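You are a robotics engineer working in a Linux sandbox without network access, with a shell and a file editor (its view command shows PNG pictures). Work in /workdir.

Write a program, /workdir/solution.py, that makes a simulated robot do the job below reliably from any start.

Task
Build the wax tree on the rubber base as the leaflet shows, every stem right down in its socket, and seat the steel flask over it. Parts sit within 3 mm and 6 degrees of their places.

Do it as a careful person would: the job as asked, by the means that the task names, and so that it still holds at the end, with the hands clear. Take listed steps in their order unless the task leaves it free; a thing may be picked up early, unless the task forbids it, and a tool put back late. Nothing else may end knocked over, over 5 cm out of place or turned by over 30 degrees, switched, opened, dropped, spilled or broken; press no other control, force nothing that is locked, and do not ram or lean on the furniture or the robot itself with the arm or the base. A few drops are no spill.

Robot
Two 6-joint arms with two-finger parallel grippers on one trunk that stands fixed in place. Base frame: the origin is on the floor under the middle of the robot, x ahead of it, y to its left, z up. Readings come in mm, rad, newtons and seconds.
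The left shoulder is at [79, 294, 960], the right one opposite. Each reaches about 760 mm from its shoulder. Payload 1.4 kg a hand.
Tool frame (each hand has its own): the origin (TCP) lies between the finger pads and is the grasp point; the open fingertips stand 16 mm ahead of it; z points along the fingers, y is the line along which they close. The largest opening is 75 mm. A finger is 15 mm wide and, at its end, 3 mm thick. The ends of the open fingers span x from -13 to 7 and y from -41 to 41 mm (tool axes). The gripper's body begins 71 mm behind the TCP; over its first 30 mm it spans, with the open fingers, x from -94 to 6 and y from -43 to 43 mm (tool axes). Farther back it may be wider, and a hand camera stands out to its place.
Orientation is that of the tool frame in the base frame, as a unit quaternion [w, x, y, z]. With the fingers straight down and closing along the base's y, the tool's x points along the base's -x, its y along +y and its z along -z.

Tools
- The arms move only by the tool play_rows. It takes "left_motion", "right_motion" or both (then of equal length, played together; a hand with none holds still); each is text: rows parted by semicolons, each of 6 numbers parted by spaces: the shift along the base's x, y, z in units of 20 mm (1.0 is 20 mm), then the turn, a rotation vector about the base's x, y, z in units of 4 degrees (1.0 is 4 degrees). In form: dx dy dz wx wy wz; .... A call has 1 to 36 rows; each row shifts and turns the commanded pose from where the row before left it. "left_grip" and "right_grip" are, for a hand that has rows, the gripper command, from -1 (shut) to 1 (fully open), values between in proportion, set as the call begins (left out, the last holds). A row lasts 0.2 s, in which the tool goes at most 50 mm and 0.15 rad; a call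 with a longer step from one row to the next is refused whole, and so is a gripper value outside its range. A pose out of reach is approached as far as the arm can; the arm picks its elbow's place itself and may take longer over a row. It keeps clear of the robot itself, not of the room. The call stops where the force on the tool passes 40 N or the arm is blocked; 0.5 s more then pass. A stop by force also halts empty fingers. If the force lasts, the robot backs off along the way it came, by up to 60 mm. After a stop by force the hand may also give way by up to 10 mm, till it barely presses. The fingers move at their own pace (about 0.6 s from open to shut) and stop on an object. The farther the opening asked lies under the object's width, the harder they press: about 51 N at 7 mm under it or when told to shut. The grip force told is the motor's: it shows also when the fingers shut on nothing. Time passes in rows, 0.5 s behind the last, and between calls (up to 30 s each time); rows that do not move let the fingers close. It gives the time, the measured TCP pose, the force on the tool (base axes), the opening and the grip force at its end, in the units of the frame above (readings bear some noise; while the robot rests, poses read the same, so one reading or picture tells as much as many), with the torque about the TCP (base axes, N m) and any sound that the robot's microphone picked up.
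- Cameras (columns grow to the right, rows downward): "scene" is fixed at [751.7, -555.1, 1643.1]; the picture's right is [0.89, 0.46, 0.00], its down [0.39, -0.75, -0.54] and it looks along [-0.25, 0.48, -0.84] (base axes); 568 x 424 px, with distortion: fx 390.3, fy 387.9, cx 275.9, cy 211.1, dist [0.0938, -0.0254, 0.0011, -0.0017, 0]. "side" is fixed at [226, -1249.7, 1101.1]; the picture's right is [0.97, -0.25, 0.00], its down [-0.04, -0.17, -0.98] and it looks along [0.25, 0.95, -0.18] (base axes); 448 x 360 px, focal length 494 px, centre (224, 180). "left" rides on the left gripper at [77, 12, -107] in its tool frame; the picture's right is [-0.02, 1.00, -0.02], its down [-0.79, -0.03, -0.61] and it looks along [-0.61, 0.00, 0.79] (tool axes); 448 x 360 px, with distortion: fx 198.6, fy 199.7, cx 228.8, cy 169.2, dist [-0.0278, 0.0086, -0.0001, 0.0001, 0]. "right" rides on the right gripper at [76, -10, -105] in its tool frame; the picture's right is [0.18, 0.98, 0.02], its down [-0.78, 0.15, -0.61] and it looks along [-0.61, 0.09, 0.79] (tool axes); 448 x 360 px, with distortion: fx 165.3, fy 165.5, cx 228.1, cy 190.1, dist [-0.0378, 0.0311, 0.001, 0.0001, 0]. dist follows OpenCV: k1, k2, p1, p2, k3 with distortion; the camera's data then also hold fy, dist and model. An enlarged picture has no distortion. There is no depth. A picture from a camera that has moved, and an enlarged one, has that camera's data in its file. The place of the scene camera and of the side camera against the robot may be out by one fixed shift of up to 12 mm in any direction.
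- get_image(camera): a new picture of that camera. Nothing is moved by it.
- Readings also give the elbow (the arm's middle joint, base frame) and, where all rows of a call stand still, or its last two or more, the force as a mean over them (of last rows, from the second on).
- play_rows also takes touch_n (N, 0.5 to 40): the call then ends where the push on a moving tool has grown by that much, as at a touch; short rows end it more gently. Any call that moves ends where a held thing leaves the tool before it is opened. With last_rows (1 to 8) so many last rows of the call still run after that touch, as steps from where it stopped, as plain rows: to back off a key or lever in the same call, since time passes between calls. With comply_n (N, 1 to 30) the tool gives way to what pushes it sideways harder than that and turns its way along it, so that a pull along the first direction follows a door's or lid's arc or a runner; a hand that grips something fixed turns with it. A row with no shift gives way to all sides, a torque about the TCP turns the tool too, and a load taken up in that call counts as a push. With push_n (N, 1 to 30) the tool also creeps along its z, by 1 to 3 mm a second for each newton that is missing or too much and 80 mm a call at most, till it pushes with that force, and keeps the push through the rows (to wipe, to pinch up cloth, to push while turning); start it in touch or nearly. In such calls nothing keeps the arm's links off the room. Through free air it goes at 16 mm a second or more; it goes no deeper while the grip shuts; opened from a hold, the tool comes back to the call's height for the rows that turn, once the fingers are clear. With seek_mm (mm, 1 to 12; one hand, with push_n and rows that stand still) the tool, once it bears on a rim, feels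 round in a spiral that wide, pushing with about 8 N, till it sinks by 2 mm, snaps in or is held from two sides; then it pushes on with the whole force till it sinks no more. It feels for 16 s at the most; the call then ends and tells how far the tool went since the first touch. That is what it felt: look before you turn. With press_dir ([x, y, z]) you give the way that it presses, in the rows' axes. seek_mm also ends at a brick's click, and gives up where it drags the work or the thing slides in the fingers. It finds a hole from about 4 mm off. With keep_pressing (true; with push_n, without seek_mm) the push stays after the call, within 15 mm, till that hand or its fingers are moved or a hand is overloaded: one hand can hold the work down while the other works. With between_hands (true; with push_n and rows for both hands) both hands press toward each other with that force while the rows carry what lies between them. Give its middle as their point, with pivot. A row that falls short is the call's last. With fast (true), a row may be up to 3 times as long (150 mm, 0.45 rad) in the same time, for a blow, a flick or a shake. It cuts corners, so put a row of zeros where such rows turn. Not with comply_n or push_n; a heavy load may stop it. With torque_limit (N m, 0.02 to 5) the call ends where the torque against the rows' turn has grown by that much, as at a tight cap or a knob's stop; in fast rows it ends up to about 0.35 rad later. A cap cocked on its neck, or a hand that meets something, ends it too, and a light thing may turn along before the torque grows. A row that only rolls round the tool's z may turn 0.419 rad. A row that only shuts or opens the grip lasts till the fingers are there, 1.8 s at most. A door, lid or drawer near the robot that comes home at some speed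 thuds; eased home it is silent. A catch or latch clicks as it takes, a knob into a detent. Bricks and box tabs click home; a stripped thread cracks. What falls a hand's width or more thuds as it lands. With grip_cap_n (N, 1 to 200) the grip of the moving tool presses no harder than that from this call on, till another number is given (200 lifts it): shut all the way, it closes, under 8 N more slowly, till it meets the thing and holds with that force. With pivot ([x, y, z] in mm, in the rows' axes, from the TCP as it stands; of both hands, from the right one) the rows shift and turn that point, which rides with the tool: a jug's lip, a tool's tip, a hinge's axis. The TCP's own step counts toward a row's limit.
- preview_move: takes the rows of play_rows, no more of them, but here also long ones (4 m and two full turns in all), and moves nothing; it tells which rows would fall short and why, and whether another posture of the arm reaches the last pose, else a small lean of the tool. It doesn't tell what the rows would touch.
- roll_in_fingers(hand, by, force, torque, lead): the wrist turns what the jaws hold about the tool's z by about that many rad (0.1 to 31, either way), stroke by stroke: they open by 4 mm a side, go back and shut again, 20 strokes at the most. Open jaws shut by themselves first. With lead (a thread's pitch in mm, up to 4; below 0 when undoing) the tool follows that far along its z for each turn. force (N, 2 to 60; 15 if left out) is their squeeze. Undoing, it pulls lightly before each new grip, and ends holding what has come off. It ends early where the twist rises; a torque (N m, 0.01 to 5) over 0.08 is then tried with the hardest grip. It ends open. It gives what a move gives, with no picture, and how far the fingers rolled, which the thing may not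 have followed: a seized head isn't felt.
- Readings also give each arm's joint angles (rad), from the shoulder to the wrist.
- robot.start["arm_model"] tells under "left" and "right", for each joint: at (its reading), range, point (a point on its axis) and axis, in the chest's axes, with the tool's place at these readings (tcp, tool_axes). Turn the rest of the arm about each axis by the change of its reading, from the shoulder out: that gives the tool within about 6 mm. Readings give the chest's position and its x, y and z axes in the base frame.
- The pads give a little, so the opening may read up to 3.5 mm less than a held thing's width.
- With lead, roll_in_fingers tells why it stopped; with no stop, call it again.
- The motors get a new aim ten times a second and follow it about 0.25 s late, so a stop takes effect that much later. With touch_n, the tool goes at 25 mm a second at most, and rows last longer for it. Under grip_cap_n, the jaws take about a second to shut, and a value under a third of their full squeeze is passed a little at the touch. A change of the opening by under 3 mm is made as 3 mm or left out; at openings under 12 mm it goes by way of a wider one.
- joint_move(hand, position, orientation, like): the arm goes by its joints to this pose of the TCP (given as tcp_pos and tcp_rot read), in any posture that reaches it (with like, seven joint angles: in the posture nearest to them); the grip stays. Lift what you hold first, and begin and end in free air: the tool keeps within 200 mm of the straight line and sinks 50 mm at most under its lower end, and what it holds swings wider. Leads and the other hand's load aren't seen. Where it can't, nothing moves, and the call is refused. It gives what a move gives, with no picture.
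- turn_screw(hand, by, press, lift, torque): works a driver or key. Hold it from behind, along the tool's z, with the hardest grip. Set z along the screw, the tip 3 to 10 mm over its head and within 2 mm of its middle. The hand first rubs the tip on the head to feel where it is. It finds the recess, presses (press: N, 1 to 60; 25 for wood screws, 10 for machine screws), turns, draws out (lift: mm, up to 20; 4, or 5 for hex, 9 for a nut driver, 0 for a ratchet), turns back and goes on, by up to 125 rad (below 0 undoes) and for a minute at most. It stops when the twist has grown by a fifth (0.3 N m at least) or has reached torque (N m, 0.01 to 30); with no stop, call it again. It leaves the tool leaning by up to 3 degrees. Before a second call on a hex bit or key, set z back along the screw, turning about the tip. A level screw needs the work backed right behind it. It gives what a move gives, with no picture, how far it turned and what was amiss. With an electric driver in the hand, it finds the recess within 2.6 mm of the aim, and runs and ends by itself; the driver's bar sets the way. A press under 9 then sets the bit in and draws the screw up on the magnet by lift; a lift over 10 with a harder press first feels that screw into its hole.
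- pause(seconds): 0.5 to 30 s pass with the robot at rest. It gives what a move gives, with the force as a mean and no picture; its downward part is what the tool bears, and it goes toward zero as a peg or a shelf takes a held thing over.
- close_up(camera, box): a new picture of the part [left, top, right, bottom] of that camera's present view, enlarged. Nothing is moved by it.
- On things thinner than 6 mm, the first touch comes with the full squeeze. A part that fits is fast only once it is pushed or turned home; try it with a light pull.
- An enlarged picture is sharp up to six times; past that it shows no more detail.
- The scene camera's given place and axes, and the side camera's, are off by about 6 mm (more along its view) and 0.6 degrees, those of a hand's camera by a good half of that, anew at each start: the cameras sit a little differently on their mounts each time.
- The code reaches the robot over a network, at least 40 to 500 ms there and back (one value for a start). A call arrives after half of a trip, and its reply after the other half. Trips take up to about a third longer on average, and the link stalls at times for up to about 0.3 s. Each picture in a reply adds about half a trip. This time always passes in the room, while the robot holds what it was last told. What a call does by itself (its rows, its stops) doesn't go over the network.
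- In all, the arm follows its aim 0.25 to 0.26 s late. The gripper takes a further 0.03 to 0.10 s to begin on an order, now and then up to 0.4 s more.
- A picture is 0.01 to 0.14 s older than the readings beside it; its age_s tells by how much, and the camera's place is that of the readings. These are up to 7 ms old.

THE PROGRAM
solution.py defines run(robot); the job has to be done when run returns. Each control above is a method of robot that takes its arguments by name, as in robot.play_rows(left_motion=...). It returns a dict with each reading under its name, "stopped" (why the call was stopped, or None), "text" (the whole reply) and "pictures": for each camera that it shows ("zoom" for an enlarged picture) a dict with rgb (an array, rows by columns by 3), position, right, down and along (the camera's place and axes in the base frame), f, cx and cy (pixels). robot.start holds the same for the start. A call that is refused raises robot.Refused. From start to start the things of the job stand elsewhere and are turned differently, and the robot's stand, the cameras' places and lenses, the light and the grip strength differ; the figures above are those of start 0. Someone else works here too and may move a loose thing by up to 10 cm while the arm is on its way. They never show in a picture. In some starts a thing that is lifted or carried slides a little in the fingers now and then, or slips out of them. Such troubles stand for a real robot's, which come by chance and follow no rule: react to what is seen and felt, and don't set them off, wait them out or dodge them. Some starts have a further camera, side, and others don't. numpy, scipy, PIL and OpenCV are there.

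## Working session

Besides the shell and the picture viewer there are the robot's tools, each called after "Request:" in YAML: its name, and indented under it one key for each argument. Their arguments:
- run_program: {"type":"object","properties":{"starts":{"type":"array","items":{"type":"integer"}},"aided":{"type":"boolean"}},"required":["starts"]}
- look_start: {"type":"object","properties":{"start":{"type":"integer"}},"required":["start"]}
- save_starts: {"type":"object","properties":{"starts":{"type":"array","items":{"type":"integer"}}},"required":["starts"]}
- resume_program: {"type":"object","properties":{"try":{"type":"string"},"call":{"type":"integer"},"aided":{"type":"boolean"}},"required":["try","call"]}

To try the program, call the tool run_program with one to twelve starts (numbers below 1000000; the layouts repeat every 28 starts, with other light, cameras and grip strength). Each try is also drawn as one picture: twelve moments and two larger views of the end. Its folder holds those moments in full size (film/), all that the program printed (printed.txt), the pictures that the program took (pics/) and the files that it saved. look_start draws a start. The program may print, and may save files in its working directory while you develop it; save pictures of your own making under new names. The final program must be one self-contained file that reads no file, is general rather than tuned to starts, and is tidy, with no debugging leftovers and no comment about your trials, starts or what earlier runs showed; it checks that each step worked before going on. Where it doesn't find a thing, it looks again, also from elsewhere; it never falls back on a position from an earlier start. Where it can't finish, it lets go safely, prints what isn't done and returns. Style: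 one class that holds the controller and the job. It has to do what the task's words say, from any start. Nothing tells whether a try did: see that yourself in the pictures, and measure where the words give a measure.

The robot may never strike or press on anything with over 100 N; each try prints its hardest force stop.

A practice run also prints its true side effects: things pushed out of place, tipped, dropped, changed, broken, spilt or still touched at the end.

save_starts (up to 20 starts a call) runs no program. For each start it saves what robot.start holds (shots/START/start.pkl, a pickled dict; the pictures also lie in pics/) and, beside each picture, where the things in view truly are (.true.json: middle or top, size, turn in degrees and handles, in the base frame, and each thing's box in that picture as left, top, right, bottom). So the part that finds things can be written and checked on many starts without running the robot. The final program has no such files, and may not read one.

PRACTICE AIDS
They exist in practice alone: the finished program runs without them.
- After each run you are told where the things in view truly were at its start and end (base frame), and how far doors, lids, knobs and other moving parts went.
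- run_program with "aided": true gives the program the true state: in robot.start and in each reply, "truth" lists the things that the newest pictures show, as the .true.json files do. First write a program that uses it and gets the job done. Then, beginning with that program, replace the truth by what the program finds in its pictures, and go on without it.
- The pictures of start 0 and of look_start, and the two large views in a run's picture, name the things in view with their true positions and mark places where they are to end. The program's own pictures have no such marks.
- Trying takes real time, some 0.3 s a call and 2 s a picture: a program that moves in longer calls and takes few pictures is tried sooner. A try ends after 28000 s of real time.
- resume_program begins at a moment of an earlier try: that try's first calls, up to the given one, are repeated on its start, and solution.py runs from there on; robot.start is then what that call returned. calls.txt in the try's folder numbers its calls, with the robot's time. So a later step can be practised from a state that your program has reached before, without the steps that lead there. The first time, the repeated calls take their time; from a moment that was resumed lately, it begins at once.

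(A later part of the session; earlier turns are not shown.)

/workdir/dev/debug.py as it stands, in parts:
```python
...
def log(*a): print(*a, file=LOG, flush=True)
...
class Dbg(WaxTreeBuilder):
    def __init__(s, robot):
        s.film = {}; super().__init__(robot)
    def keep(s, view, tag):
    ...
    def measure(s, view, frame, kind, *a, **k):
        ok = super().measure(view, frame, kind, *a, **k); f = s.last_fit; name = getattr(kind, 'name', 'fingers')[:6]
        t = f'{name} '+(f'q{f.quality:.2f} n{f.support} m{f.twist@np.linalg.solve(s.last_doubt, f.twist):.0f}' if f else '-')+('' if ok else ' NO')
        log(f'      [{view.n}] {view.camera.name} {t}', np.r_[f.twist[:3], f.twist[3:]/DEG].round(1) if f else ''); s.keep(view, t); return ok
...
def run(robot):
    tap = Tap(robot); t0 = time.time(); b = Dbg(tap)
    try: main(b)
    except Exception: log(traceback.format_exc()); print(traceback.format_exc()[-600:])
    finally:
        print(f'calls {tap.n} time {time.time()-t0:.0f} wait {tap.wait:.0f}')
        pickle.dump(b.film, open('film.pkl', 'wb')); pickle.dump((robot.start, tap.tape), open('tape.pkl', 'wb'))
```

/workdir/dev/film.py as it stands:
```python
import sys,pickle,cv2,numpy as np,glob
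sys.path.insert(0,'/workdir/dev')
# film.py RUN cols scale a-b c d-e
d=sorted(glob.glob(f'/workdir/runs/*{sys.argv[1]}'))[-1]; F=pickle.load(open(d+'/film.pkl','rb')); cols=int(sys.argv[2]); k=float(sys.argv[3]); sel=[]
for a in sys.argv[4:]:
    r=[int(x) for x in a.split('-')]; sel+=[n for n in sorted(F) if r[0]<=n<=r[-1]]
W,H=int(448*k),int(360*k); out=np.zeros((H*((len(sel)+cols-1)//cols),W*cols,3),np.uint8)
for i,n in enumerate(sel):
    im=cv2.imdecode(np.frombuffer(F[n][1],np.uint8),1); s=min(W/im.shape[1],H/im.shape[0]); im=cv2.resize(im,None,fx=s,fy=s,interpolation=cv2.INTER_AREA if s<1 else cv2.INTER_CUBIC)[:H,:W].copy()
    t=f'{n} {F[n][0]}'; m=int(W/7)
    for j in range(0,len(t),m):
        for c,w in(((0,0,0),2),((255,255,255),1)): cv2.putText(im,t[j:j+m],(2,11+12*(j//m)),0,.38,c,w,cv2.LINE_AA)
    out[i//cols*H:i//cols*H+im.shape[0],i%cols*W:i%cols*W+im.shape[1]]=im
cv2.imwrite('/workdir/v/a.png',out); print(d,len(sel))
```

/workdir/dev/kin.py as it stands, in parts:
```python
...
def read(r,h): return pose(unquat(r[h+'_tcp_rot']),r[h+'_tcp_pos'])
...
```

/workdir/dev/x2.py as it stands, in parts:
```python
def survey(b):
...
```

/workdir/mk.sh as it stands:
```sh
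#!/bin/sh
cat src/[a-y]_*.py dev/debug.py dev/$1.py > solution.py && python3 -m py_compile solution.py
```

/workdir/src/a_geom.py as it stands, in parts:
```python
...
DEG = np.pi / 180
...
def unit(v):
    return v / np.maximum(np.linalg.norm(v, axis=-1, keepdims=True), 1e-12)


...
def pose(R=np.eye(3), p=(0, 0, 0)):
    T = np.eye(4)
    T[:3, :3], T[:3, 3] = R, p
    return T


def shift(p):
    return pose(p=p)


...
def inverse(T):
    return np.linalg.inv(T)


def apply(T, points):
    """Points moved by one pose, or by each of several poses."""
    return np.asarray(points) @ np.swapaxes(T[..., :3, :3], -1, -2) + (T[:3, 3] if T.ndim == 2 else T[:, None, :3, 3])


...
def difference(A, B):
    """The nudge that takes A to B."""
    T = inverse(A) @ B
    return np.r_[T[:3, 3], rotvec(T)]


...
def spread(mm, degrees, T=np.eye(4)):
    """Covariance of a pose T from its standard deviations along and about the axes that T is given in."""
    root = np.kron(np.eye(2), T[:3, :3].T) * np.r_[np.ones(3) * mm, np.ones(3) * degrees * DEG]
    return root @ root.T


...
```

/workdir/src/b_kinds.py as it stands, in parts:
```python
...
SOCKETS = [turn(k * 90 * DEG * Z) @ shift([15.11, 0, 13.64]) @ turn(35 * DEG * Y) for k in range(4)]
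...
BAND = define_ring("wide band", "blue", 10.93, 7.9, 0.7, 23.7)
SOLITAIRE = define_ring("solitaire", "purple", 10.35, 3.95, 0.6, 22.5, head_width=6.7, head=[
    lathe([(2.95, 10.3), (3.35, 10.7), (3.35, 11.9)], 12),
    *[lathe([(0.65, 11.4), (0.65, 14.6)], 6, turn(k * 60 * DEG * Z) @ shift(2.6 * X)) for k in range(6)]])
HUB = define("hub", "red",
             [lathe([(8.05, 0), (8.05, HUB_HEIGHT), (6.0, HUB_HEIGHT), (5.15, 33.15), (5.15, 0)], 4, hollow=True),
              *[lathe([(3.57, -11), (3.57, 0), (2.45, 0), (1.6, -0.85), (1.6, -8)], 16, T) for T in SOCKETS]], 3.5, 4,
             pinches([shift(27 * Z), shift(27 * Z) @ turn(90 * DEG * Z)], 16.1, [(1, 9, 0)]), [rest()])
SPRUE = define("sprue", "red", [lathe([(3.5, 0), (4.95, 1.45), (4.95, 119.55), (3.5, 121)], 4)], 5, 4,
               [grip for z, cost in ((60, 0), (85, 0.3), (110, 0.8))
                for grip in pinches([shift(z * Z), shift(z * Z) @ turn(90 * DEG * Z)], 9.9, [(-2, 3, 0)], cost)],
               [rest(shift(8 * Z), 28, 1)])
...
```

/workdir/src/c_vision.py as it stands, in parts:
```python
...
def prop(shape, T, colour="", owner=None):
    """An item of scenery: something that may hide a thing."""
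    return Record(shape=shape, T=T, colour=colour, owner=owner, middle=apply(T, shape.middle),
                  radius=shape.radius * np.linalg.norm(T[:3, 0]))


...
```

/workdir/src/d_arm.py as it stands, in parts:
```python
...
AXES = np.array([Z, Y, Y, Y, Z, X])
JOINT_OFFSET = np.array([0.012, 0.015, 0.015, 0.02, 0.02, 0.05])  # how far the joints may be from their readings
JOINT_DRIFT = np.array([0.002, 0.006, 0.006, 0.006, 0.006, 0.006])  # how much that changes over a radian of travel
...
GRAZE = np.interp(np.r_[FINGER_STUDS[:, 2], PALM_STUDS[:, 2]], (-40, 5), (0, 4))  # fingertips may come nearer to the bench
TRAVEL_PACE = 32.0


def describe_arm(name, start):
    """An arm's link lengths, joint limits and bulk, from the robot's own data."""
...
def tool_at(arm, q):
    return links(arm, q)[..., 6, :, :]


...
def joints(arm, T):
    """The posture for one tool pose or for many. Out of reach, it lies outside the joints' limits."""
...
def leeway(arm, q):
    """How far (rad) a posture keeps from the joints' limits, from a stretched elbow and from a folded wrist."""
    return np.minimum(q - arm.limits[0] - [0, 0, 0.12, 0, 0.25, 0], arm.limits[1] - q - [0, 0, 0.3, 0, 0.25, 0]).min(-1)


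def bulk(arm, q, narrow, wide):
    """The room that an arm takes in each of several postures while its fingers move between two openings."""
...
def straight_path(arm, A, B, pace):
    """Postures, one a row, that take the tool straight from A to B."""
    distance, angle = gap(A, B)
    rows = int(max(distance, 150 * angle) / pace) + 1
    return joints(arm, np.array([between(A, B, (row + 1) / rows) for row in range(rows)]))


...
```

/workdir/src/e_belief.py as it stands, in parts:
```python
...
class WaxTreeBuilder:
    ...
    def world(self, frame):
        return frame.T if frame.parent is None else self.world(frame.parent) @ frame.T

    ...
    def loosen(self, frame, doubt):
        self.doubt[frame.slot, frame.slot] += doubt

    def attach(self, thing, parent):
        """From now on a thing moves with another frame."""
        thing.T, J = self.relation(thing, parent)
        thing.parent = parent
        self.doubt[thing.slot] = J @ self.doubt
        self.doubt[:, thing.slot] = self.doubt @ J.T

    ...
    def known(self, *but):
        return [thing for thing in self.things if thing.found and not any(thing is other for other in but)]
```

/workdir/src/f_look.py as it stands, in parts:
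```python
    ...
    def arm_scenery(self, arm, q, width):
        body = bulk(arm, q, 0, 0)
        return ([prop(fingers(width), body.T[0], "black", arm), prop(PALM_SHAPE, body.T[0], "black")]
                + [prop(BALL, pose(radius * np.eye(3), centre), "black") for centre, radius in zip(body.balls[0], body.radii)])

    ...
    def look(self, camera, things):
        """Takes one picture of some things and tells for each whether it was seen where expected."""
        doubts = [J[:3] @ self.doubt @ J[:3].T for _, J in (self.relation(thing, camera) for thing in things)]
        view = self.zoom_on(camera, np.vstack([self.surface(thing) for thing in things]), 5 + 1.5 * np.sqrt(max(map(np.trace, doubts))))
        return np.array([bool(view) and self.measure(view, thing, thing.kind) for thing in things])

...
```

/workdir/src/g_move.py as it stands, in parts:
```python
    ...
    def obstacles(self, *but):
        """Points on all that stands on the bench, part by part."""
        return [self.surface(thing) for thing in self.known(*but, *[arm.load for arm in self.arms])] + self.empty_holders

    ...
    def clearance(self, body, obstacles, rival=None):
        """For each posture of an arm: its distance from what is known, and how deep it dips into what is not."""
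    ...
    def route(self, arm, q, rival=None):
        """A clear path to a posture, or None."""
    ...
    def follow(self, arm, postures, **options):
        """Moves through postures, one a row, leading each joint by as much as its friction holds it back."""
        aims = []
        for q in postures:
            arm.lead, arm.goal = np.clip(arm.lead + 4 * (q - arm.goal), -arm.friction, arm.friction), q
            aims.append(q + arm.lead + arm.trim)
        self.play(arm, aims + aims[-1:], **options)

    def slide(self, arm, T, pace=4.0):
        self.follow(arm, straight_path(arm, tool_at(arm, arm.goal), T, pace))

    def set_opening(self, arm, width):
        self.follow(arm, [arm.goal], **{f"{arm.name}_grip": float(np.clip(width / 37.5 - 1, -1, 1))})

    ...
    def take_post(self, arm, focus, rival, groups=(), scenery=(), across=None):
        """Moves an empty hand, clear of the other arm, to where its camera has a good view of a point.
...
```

```bash
cd /workdir && cat > src/h_hand.py <<'E'
    # ------------------------------------------------------------ choosing grips

    def grip_costs(self, arm, T, grips, lift, obstacles, allowed=True):
        """What each grip costs on a part at T: coming or going with open fingers, and holding it lifted."""
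        tools = T @ grips.T
        stages = joints(arm, np.array([tools, tools @ shift(-STANDOFF * Z), shift(lift) @ tools]))
        spare = leeway(arm, stages).min(0)
        cost = np.where(allowed & (spare > 0.05), 0.15 / np.maximum(spare, 0.05), np.inf)
        for q, weight in zip(stages, (8, 5, 3)):
            live = np.isfinite(cost)
            if live.any():
                room, dip = self.clearance(bulk(arm, q[live], grips.width[live], grips.width[live] + OPENING), obstacles)
                cost[live] += np.where(room > 2, weight / np.clip(room, 2, 25), np.inf) + dip / 25
        return cost

    # ------------------------------------------------------------ taking and letting go

    def arrive(self, arm, poses, focus, watched, across):
        """Takes a hand to the first of the poses that it will work in, and posts the other hand to watch.

        watched lists parts and where they will be.
        """
        postures = joints(arm, np.array(poses))
        path = self.route(arm, postures[0])
        if path is None:
            raise RuntimeError(f"no clear way for the {arm.name} arm")
        scenery = [item for item in self.scenery([]) if np.linalg.norm(item.middle - focus) < item.radius + 2.5 * item.radius + 20 and item.owner is not arm.load]
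        scenery += self.arm_scenery(arm, postures[-1], arm.width) + [prop(thing.kind.shape, T) for thing, T in watched if thing is arm.load]
        groups = []
        for thing, T in watched:
            points = apply(T, thing.kind.studs)
            groups.append(points[np.argsort(np.linalg.norm(points - focus, axis=1))[:96:8]])
        self.take_post(arm.other, focus, bulk(arm, np.vstack([path[::3], postures]), 0, arm.width), groups, scenery, across)
        path = self.route(arm, postures[0], bulk(arm.other, arm.other.q, 0, arm.other.width))
        arm.trim = -arm.errors[0]
        self.follow(arm, path)

    def observe(self, arm, things):
        """Looks at things with both hands' cameras. Tells for each how many saw it where expected."""
        return sum(self.look(camera, things).astype(int) for camera in (arm.camera, arm.other.camera))

    def come_again(self, arm, T, way, gain):
        """Backs off by way and comes to T anew, making up for a share of what the joints missed last time."""
        arm.trim = arm.trim + gain * (arm.goal - arm.q)
        back = straight_path(arm, tool_at(arm, arm.goal), shift(way) @ T, 4)
        self.follow(arm, [*back, back[-1], *straight_path(arm, shift(way) @ T, T, 1.8)])

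    def pick(self, arm, thing, grip, width):
        T = self.world(thing) @ grip
        self.set_opening(arm, width + OPENING)
        self.arrive(arm, [T @ shift(-STANDOFF * Z), T], apply(T, 10 * Z), [(thing, self.world(thing))], T[:3, 1])
        if not self.observe(arm, [thing]).all():
            raise RuntimeError(f"the {thing.kind.name} is not where it was")
        for attempt in range(6):
            T = self.world(thing) @ grip
            self.come_again(arm, T, -12 * T[:3, 2], 0.6 if attempt else 1)
            self.observe(arm, [thing])
            miss = difference(self.world(thing) @ grip @ shift(10 * Z), arm.T @ shift(10 * Z))
            log("  dock", miss[:3], miss[3:] / DEG)  # DEV
            if np.all(np.abs(miss[:3]) < np.array([1.5, 2.0, 1.2]) * (1 + 0.15 * attempt)):
                break
        self.set_opening(arm, 0)
        self.attach(thing, arm)
        arm.load = thing
        self.loosen(thing, spread(1.5, 4))
        log("  closed", arm.width, self.reply[f"{arm.name}_gripper_force"])  # DEV

E
python3 - <<'E'
s=open('/workdir/src/d_arm.py').read()
s=s.replace("TRAVEL_PACE = 32.0\n","TRAVEL_PACE = 32.0\nSTANDOFF = 35.0\nOPENING = 13.0\n")
s=s.replace("[0.012, 0.015, 0.015, 0.02, 0.02, 0.05]","[0.012, 0.015, 0.015, 0.03, 0.03, 0.05]")
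open('/workdir/src/d_arm.py','w').write(s)
s=open('/workdir/dev/debug.py').read()
s=s.replace("s.film = {};","s.film = {}; s.meas = [];").replace("        t = f'{name} '","        if ok: s.meas.append((view.n, view.camera.name, name, f.T, f.info, {a.name: a.read for a in s.arms}, frame.parent is s.bench, s.world(frame), getattr(frame, 'name', '')))\n        t = f'{name} '")
s=s.replace("pickle.dump(b.film, open('film.pkl', 'wb'));","pickle.dump(b.film, open('film.pkl', 'wb')); pickle.dump(b.meas, open('meas.pkl', 'wb'));")
open('/workdir/dev/debug.py','w').write(s)
E
sed -n '1,/^def main/p' dev/x2.py | head -n -1 | grep -v 'for t in b.known' > dev/xs.py
cat dev/xs.py - > dev/x3.py <<'E'
def carry(b,kind,parent,seats,depth,over=(0,6,12)):
    best=(np.inf,)
    for thing in [t for t in b.known() if t.kind is kind and not t.fitted]:
      for a in b.arms:
        g=kind.grips; ob=b.obstacles(thing); c=g.cost+b.grip_costs(a,b.world(thing),g,30*Z,ob)
        for seat in seats:
            T=b.world(parent)@seat; d=c+b.grip_costs(a,T,g,(depth+20)*T[:3,2],ob,np.isfinite(c))
            if d.min()<best[0]: best=(d.min(),thing,a,seat,d.argmin())
    cost,thing,a,seat,i=best; log('CARRY',kind.name,a.name,cost,g.width[i],inverse(g.T[i])[:3,2:].T.ravel())
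    b.pick(a,thing,g.T[i],g.width[i]); b.observe(a,[thing]); b.slide(a,shift(35*Z)@tool_at(a,a.goal),3); b.loosen(thing,spread(.5,2)); b.observe(a,[thing])
    log('  in hand',difference(inverse(g.T[i]),thing.T)*[1,1,1,57,57,57])
    tool=lambda h: b.world(parent)@seat@shift(h*Z)@inverse(thing.T)
    tip=getattr(kind,'tip',0*Z); T=b.world(parent)@seat@shift(depth*Z); focus=apply(T,tip)
    b.arrive(a,[tool(depth+25),tool(0),tool(depth)],focus,[(thing,T),(parent,b.world(parent))],unit(np.cross(T[:3,2],(tool(depth)@a.mount)[:3,3]-focus)))
    def state(tag,touch=False):
        if touch: b.loosen(thing,spread(.3,1.5)); b.loosen(b.base,spread((.5,.5,.1),.3)); b.loosen(parent,spread(.1,.5))
        n=b.observe(a,[parent,thing]); e=difference(b.world(parent)@seat@shift(tip),b.world(thing)@shift(tip))
        log(f' {tag} [{b.robot.n}] seen',n,'tip',e[:3],'ang',e[3:]/DEG,'F',b.reply[a.name+'_ft_force'],'lag',((joints(a,a.sent)-a.read)*1e3).round()); return e
    state('standoff')
    for attempt in range(14):
        b.come_again(a,tool(depth+1.5),12*T[:3,2],.5 if attempt else 1); e=state('hover')
        if np.hypot(*e[:2])>1.1: continue
        b.slide(a,tool(depth-4),1.8); e=state('enter',True)
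        if e[2]<depth-1.5:
            for o in over: b.slide(a,tool(-o),2.5); e=state(f'push{o}',True)
            break
        b.slide(a,tool(depth+3),3); a.trim-=.5*(a.goal-a.q)
    b.set_opening(a,a.width+OPENING); b.attach(thing,parent); a.load=None; thing.fitted=True; b.loosen(thing,spread(.5,1.5))
    b.slide(a,a.T@shift(-STANDOFF*Z),3); b.loosen(thing,spread(2,2)); state('released',True); log('  rel',difference(pose(),thing.T)*[1,1,1,57,57,57])
    return thing
def main(b):
    survey(b)
    s=carry(b,SPRUE,b.base,shift(8*Z)@SPRUE.twins,14)
    z=s.T[2,3]
    h=carry(b,HUB,s,shift((22-z)*Z)@HUB.twins,121+z-22)
    for k,kind in enumerate((BAND,SOLITAIRE,BAND,SOLITAIRE)):
        try: carry(b,kind,h,SOCKETS[k]@shift(-kind.tip-8*Z)@kind.twins,8)
        except ValueError: log('no plan',k)
E
./mk.sh x3
```

```text
(no output)
```

Request:
run_program:
  starts: [8]

```text
start 8: the program ran to its end; ended at 452 s after 345 calls; force stops 0; side effects: tree hub2 broken; pattern rack is still touched; tree crown1 is still touched; picture: runs/016_start8/film.png
truly, at the start (base frame, mm): rubber sprue base middle [401.0, -113.0, 753.0], turned -24.0 degrees; square wax sprue middle [441.0, -312.0, 811.0], turned 134.0 degrees; wax sprue hub middle [496.0, -392.0, 759.0], turned -97.0 degrees; signet ring pattern middle [348.0, 31.0, 746.0], turned 113.0 degrees; signet ring pattern middle [471.0, 276.0, 746.0], turned -98.0 degrees; signet ring pattern middle [314.0, 192.0, 746.0], turned 40.0 degrees; signet ring pattern middle [613.0, 218.0, 746.0], turned -82.0 degrees; wax sprue hub middle [286.0, -228.0, 759.0], turned -90.0 degrees; wide band pattern middle [514.0, 164.0, 767.0], turned -140.0 degrees; wide band pattern middle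 [552.0, 28.0, 767.0], turned 26.0 degrees; wide band pattern middle [505.0, 77.0, 767.0], turned 130.0 degrees; wide band pattern middle [561.0, 115.0, 767.0], turned 10.0 degrees; wax sprue hub middle [545.0, -89.0, 759.0], turned 45.0 degrees; solitaire pattern middle [566.0, 159.0, 767.0], turned -66.0 degrees; solitaire pattern middle [501.0, 33.0, 767.0], turned 74.0 degrees; solitaire pattern middle [557.0, 71.0, 767.0], turned 96.0 degrees
truly, at the end (base frame, mm): rubber sprue base middle [401.0, -113.0, 753.0], turned -24.0 degrees; square wax sprue middle [480.0, -84.0, 747.0], turned 43.0 degrees; wax sprue hub middle [496.0, -392.0, 759.0], turned -97.0 degrees; signet ring pattern middle [348.0, 31.0, 746.0], turned 113.0 degrees; signet ring pattern middle [471.0, 276.0, 746.0], turned -98.0 degrees; signet ring pattern middle [314.0, 192.0, 746.0], turned 40.0 degrees; signet ring pattern middle [613.0, 218.0, 746.0], turned -82.0 degrees; wax sprue hub middle [286.0, -228.0, 759.0], turned -90.0 degrees; wide band pattern middle [413.0, -117.0, 770.0], turned -164.0 degrees; wide band pattern middle [435.0, -109.0, 761.0], turned 9.0 degrees; wide band pattern middle [504.0, 75.0, 767.0], turned 131.0 degrees; wide band pattern middle [560.0, 114.0, 767.0], turned 10.0 degrees; wax sprue hub middle [422.0, -140.0, 761.0], turned -18.0 degrees; solitaire pattern middle [564.0, 158.0, 767.0], turned -65.0 degrees; solitaire pattern middle [516.0, 24.0, 769.0], turned 58.0 degrees; solitaire pattern middle [555.0, 70.0, 767.0], turned 97.0 degrees
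bench 742.0194990195001 missing []
in follow
    self.play(arm, aims + aims[-1:], **options)
    ~~~~~~~~~^^^^^^^^^^^^^^^^^^^^^^^^^^^^^^^^^^
  File "solution.py", line 1004, in play
    reply = self.robot.play_rows(**{f"{arm.name}_motion": ";".join(rows)}, **options)
  File "solution.py", line 1145, in call
    try: r = getattr(s.r, name)(**k)
             ~~~~~~~~~~~~~~~~~~^^^^^
           ~~~~~~~~~~~~^^
Refused: row 1 steps farther than a row can; nothing moved

calls 345 time 444 wait 408
```

```bash
cd /workdir && cat > lg.sh <<'E'
#!/bin/sh
# lg.sh RUN [from to] : log without measurement lines (or with, in a call range)
d=$(ls -d runs/*$1 | tail -1)
if [ -z "$2" ]; then grep -v '^    ' $d/log.txt; else awk -v a=$2 -v b=$3 'match($0,/\[[0-9]+\]/){n=substr($0,RSTART+1,RLENGTH-2)+0} n>=a&&n<=b' $d/log.txt; fi | sed 's/  */ /g; s/\[ /[/g; s/\.\([] ]\)/\1/g' | cut -c1-170
E
chmod +x lg.sh; ./lg.sh 016_start8 | sed -n '9,50p'
```

```text
CARRY sprue right 1.6688406515835463 9.9 [-0.17 -0 -0.98 8.42 0 62.09]
 dock [0.83 0.71 0.53] [0.1 0.01 -0.94]
 closed 9.0 52.9
 in hand [0.31 -5.23 2.43 -2.1 0.03 1.16]
 standoff [123] seen [2 2] tip [-2.76 -0.51 35.32] ang [-0.09 0.17 -0.36] F [0.5, -0.2, 0.6] lag [4 11 -2 8 3 -11]
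 hover [126] seen [2 2] tip [-0.41 0.54 17.95] ang [0.23 0.17 0.44] F [-0.4, -0.3, 0.5] lag [1 16 3 -3 3 -5]
 enter [129] seen [2 2] tip [-0.74 0.56 12.36] ang [0.69 0.41 0.82] F [-0.1, -0.6, 1.0] lag [3 13 6 -6 3 -3]
 push0 [132] seen [2 2] tip [-0.29 -0.32 11.76] ang [0.47 0.42 0.38] F [1.3, 1.0, 9.0] lag [-0 23 31 -45 5 3]
 push6 [135] seen [2 2] tip [-0.25 -0.22 11.59] ang [0.46 0.31 0.46] F [0.0, 0.5, 11.0] lag [3 37 33 -58 5 1]
 push12 [138] seen [2 2] tip [-0.19 -0.12 11.66] ang [0.45 0.27 0.27] F [-0.9, -0.9, 13.0] lag [1 50 38 -76 7 -0]
 released [142] seen [2 0] tip [2.6 -16.8 9.27] ang [-2.87 -0.42 0.02] F [-0.9, -0.5, -0.8] lag [7 -20 -2 -1 -7 -4]
 rel [16.8 2.6 17.27 -1.92 -2.57 89.53]
CARRY hub left 4.085474839594405 16.1 [-0.77 -0 -0.64 21.68 0 26.36]
 dock [-1.42 3.51 2.06] [-0.56 -0.29 -0.69]
 dock [-1.58 2.24 0.17] [-0.4 -0.11 -0.28]
[154] !! ["left joints allow a turn about the tool's z of: [1.92, -2.094]", 'heard: crack']
 closed 11.9 52.9
 in hand [0.48 6.96 0.58 -0.18 1.8 3.62]
 standoff [163] seen [0 1] tip [0.43 -0.42 140.68] ang [-0.17 -0.18 0.16] F [-2.0, 1.1, 1.3] lag [-1 13 3 -2 -10 8]
 hover [166] seen [0 1] tip [-1.64 0.34 117.27] ang [0.37 0.22 -0.5 ] F [-0.7, -0.1, 0.7] lag [4 11 10 -14 -7 5]
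 hover [169] seen [0 1] tip [0.01 -0.9 117.39] ang [0.05 0.16 -0.15] F [-0.4, -0.5, 0.7] lag [3 8 13 -12 -2 2]
 enter [172] seen [0 1] tip [-1.15 -0.35 112 ] ang [0.46 1.19 -3.84] F [-0.5, -0.4, 0.5] lag [5 11 10 -12 -5 4]
 push0 [176] seen [0 1] tip [2.87 -4.11 10.23] ang [-1.77 -0.51 0.42] F [0.1, 0.1, 3.1] lag [-1 30 9 -2 11 -6]
 push6 [179] seen [0 1] tip [5.13 -8.98 10.21] ang [-1.84 -0.95 0.35] F [-2.2, 1.6, 3.4] lag [1 35 -2 17 0 9]
 push12 [182] seen [0 1] tip [6.73 -18.27 11.17] ang [-3.19 -0.27 -1.98] F [-0.2, -0.3, 3.8] lag [5 33 11 29 6 5]
 released [186] seen [0 0] tip [2.7 -10.02 -3.71] ang [-1.08 0.77 -1.88] F [0.9, -2.2, -1.9] lag [3 -17 8 -4 -5 4]
 rel [-10.02 -2.7 1.02 -0.24 1.46 -91.4 ]
CARRY wide band right 2.753717733447372 7.9 [-0.5 0 -0.87 0 0 11 ]
 dock [-0.67 -0.86 -1.15] [0.46 -1.09 0.46]
 closed 7.5 53.0
 in hand [-1.53 0.28 -1.02 0.86 1.76 -0.36]
 standoff [204] seen [0 2] tip [0.05 2.36 37.1 ] ang [0.61 -0.69 0.16] F [-0.5, 0.6, 0.7] lag [-2 16 20 -14 1 6]
 hover [207] seen [0 2] tip [0.49 0.68 1.87] ang [0.12 0.72 -0.19] F [2.4, 1.8, -0.7] lag [1 -16 5 -2 -3 1]
 enter [210] seen [0 0] tip [0.02 0.42 -3.66] ang [0.13 0.86 -0.17] F [1.5, 0.2, -0.2] lag [2 -17 8 -5 -3 1]
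 push0 [213] seen [0 0] tip [1.18 2.16 -5.9 ] ang [0.57 0.67 -0.06] F [3.6, 1.4, 1.3] lag [2 -20 18 -8 -10 -1]
 push6 [216] seen [0 0] tip [0.96 3.05 -6.93] ang [0.76 -0.17 0.05] F [2.9, 2.2, 0.0] lag [1 -6 14 -3 -11 -2]
 push12 [219] seen [0 0] tip [-0.9 2.68 -16.52] ang [0.74 0.52 0.06] F [3.3, 1.5, 0.2] lag [1 -10 8 -5 -13 -2]
 released [223] seen [0 1] tip [-1.1 2.73 -16.89] ang [2.03 0.5 -0.2 ] F [1.1, 0.2, -0.2] lag [2 -13 -18 16 0 5]
 rel [13.69 1.89 13.17 1.89 35.32 -0.81]
CARRY solitaire left 2.948099118305478 6.7 [-0.34 -0 -0.94 -0 -0 15 ]
 dock [3.92 3.17 0.57] [-0.5 0.61 -0.17]
 dock [-0.67 4.17 -0.98] [-0.5 0.21 -0.15]
```

```bash
cd /workdir && ./lg.sh 016_start8 104 158 | grep '^ \[[0-9]*\] ' | sed 's/ right / R /; s/ left / L /' | paste - - | cut -c1-150; python3 dev/film.py 016_start8 5 .7 111-118 128-129 137-142 149-156
```

```text
 [104] R finger q0.70 n188 m2 [1.9 -1.1 -0.9 0.6 -0.1 0.8]	 [109] R sprue q0.87 n187 m8 [2 -0.3 -3.9 -0 0.2 1.8]
 [110] L sprue q0.82 n156 m2 [-4.8 0.2 3.5 -0.6 -0.2 -0.8]	 [112] R sprue q0.69 n184 m0 [-0.1 -0.8 0.5 -0.1 0 -0.1]
 [113] L sprue q0.89 n164 m3 [0.7 0.9 0 -0.1 -0.2 -0.1]	 [115] R sprue q0.51 n121 m1 NO [-0.7 1.1 1.4 -0.2 0.5 2.4]
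 [116] L sprue q0.38 n59 m0 NO [-0.2 -0.1 0.1 0.6 0.2 1.7]	 [118] R sprue q0.81 n167 m3 [-0.1 -3.1 1.6 -2.7 0.2 2.4]
 [119] L sprue q0.81 n157 m14 [0.8 2.8 -4.9 1.7 0.3 0 ]	 [122] R base q0.96 n581 m3 [-2.1 3.3 1.1 0.4 0.1 0.2]
 [122] R sprue q0.75 n99 m1 [0 0.4 0.6 0 0 0 ]	 [123] L base q0.77 n480 m1 [-0.7 -1.1 -2.2 -0.1 -0.1 -0.2]
 [123] L sprue q0.75 n65 m1 [0.1 -0.1 0.4 0.1 -0 0.1]	 [125] R base q0.97 n632 m1 [-0.7 0.9 0.5 0.2 0 0.1]
 [125] R sprue q0.79 n113 m0 [-0 0.2 0.3 0 -0 0 ]	 [126] L base q0.79 n546 m0 [-0.1 -0.5 -0.2 -0 -0 -0 ]
 [126] L sprue q0.78 n81 m0 [-0 -0.1 -0.1 0.1 -0 0.2]	 [128] R base q0.98 n648 m0 [-0.2 -0.3 -0.3 0.1 -0 -0 ]
 [128] R sprue q0.81 n111 m1 [-0.2 0.1 0.1 0.5 0.2 0 ]	 [129] L base q0.79 n559 m1 [-0.1 -0.2 -0.2 -0.1 0 0 ]
 [129] L sprue q0.83 n82 m0 [0 0.2 0.1 -0.1 0 0.4]	 [131] R base q0.97 n637 m0 [0.1 0.7 -0.4 0.1 0 -0 ]
 [131] R sprue q0.78 n104 m0 [-0.2 0.1 -0 0 0 -0.2]	 [132] L base q0.79 n559 m0 [0 -0.3 -0.1 0 0 0.1]
 [132] L sprue q0.84 n80 m0 [0 0.1 0 0 0 0.4]	 [134] R base q0.97 n644 m1 [0.2 -0.7 -0.6 0.2 0.1 -0.1]
 [134] R sprue q0.79 n104 m0 [-0.1 0.1 0.1 0.3 0.1 -0.2]	 [135] L base q0.79 n572 m1 [-0 -0 -0 -0.2 -0 0.1]
 [135] L sprue q0.90 n85 m1 [0 0.3 0.1 -0.1 0 0.4]	 [137] R base q0.97 n644 m1 [0.1 -0.6 -0.7 0 -0 0 ]
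 [137] R sprue q0.78 n102 m0 [0 0.2 0.2 0.3 -0 -0.3]	 [138] L base q0.79 n567 m0 [0.1 0.1 -0 -0.1 0 0 ]
 [138] L sprue q0.89 n85 m0 [-0 0.2 0.1 -0.1 0 0.3]	 [141] R base q0.96 n683 m1 [0.6 0.8 1.8 0.2 -0.2 -0 ]
 [141] R sprue q0.46 n68 m8 NO [0.4 -0.8 0.8 1.2 -7.7 -3.5]	 [142] L base q0.72 n493 m0 [-0 -0 0.1 -0.1 -0 0 ]
 [142] L sprue - NO 	 [146] L hub q0.82 n418 m1 [1.2 -1.4 0.9 -0.5 -0.2 0 ]
 [147] R hub q0.95 n478 m5 [-1.5 -1.4 -1.5 0.8 0.2 -0.8]	 [149] L hub q0.84 n411 m4 [-2.9 -1 1.2 -0 -0.1 -0.9]
 [150] R hub q0.91 n352 m1 [-0.6 -0.4 0.4 0.1 -0.1 -0.1]	 [152] L hub q0.46 n239 m4 NO [-1 1.5 -0.6 0.1 -0.1 -0.5]
 [153] R hub - NO 	 [155] L hub q0.44 n208 m10 NO [4.4 3.2 -0.5 -1.8 -1 7.4]
 [156] R hub q0.64 n185 m18 [2.5 5.8 1.5 -0.7 2.3 4.8]	 [158] L hub q0.48 n199 m11 NO [3.4 1.6 -1.9 2.9 -3.2 3.4]
/workdir/runs/016_start8 17
```

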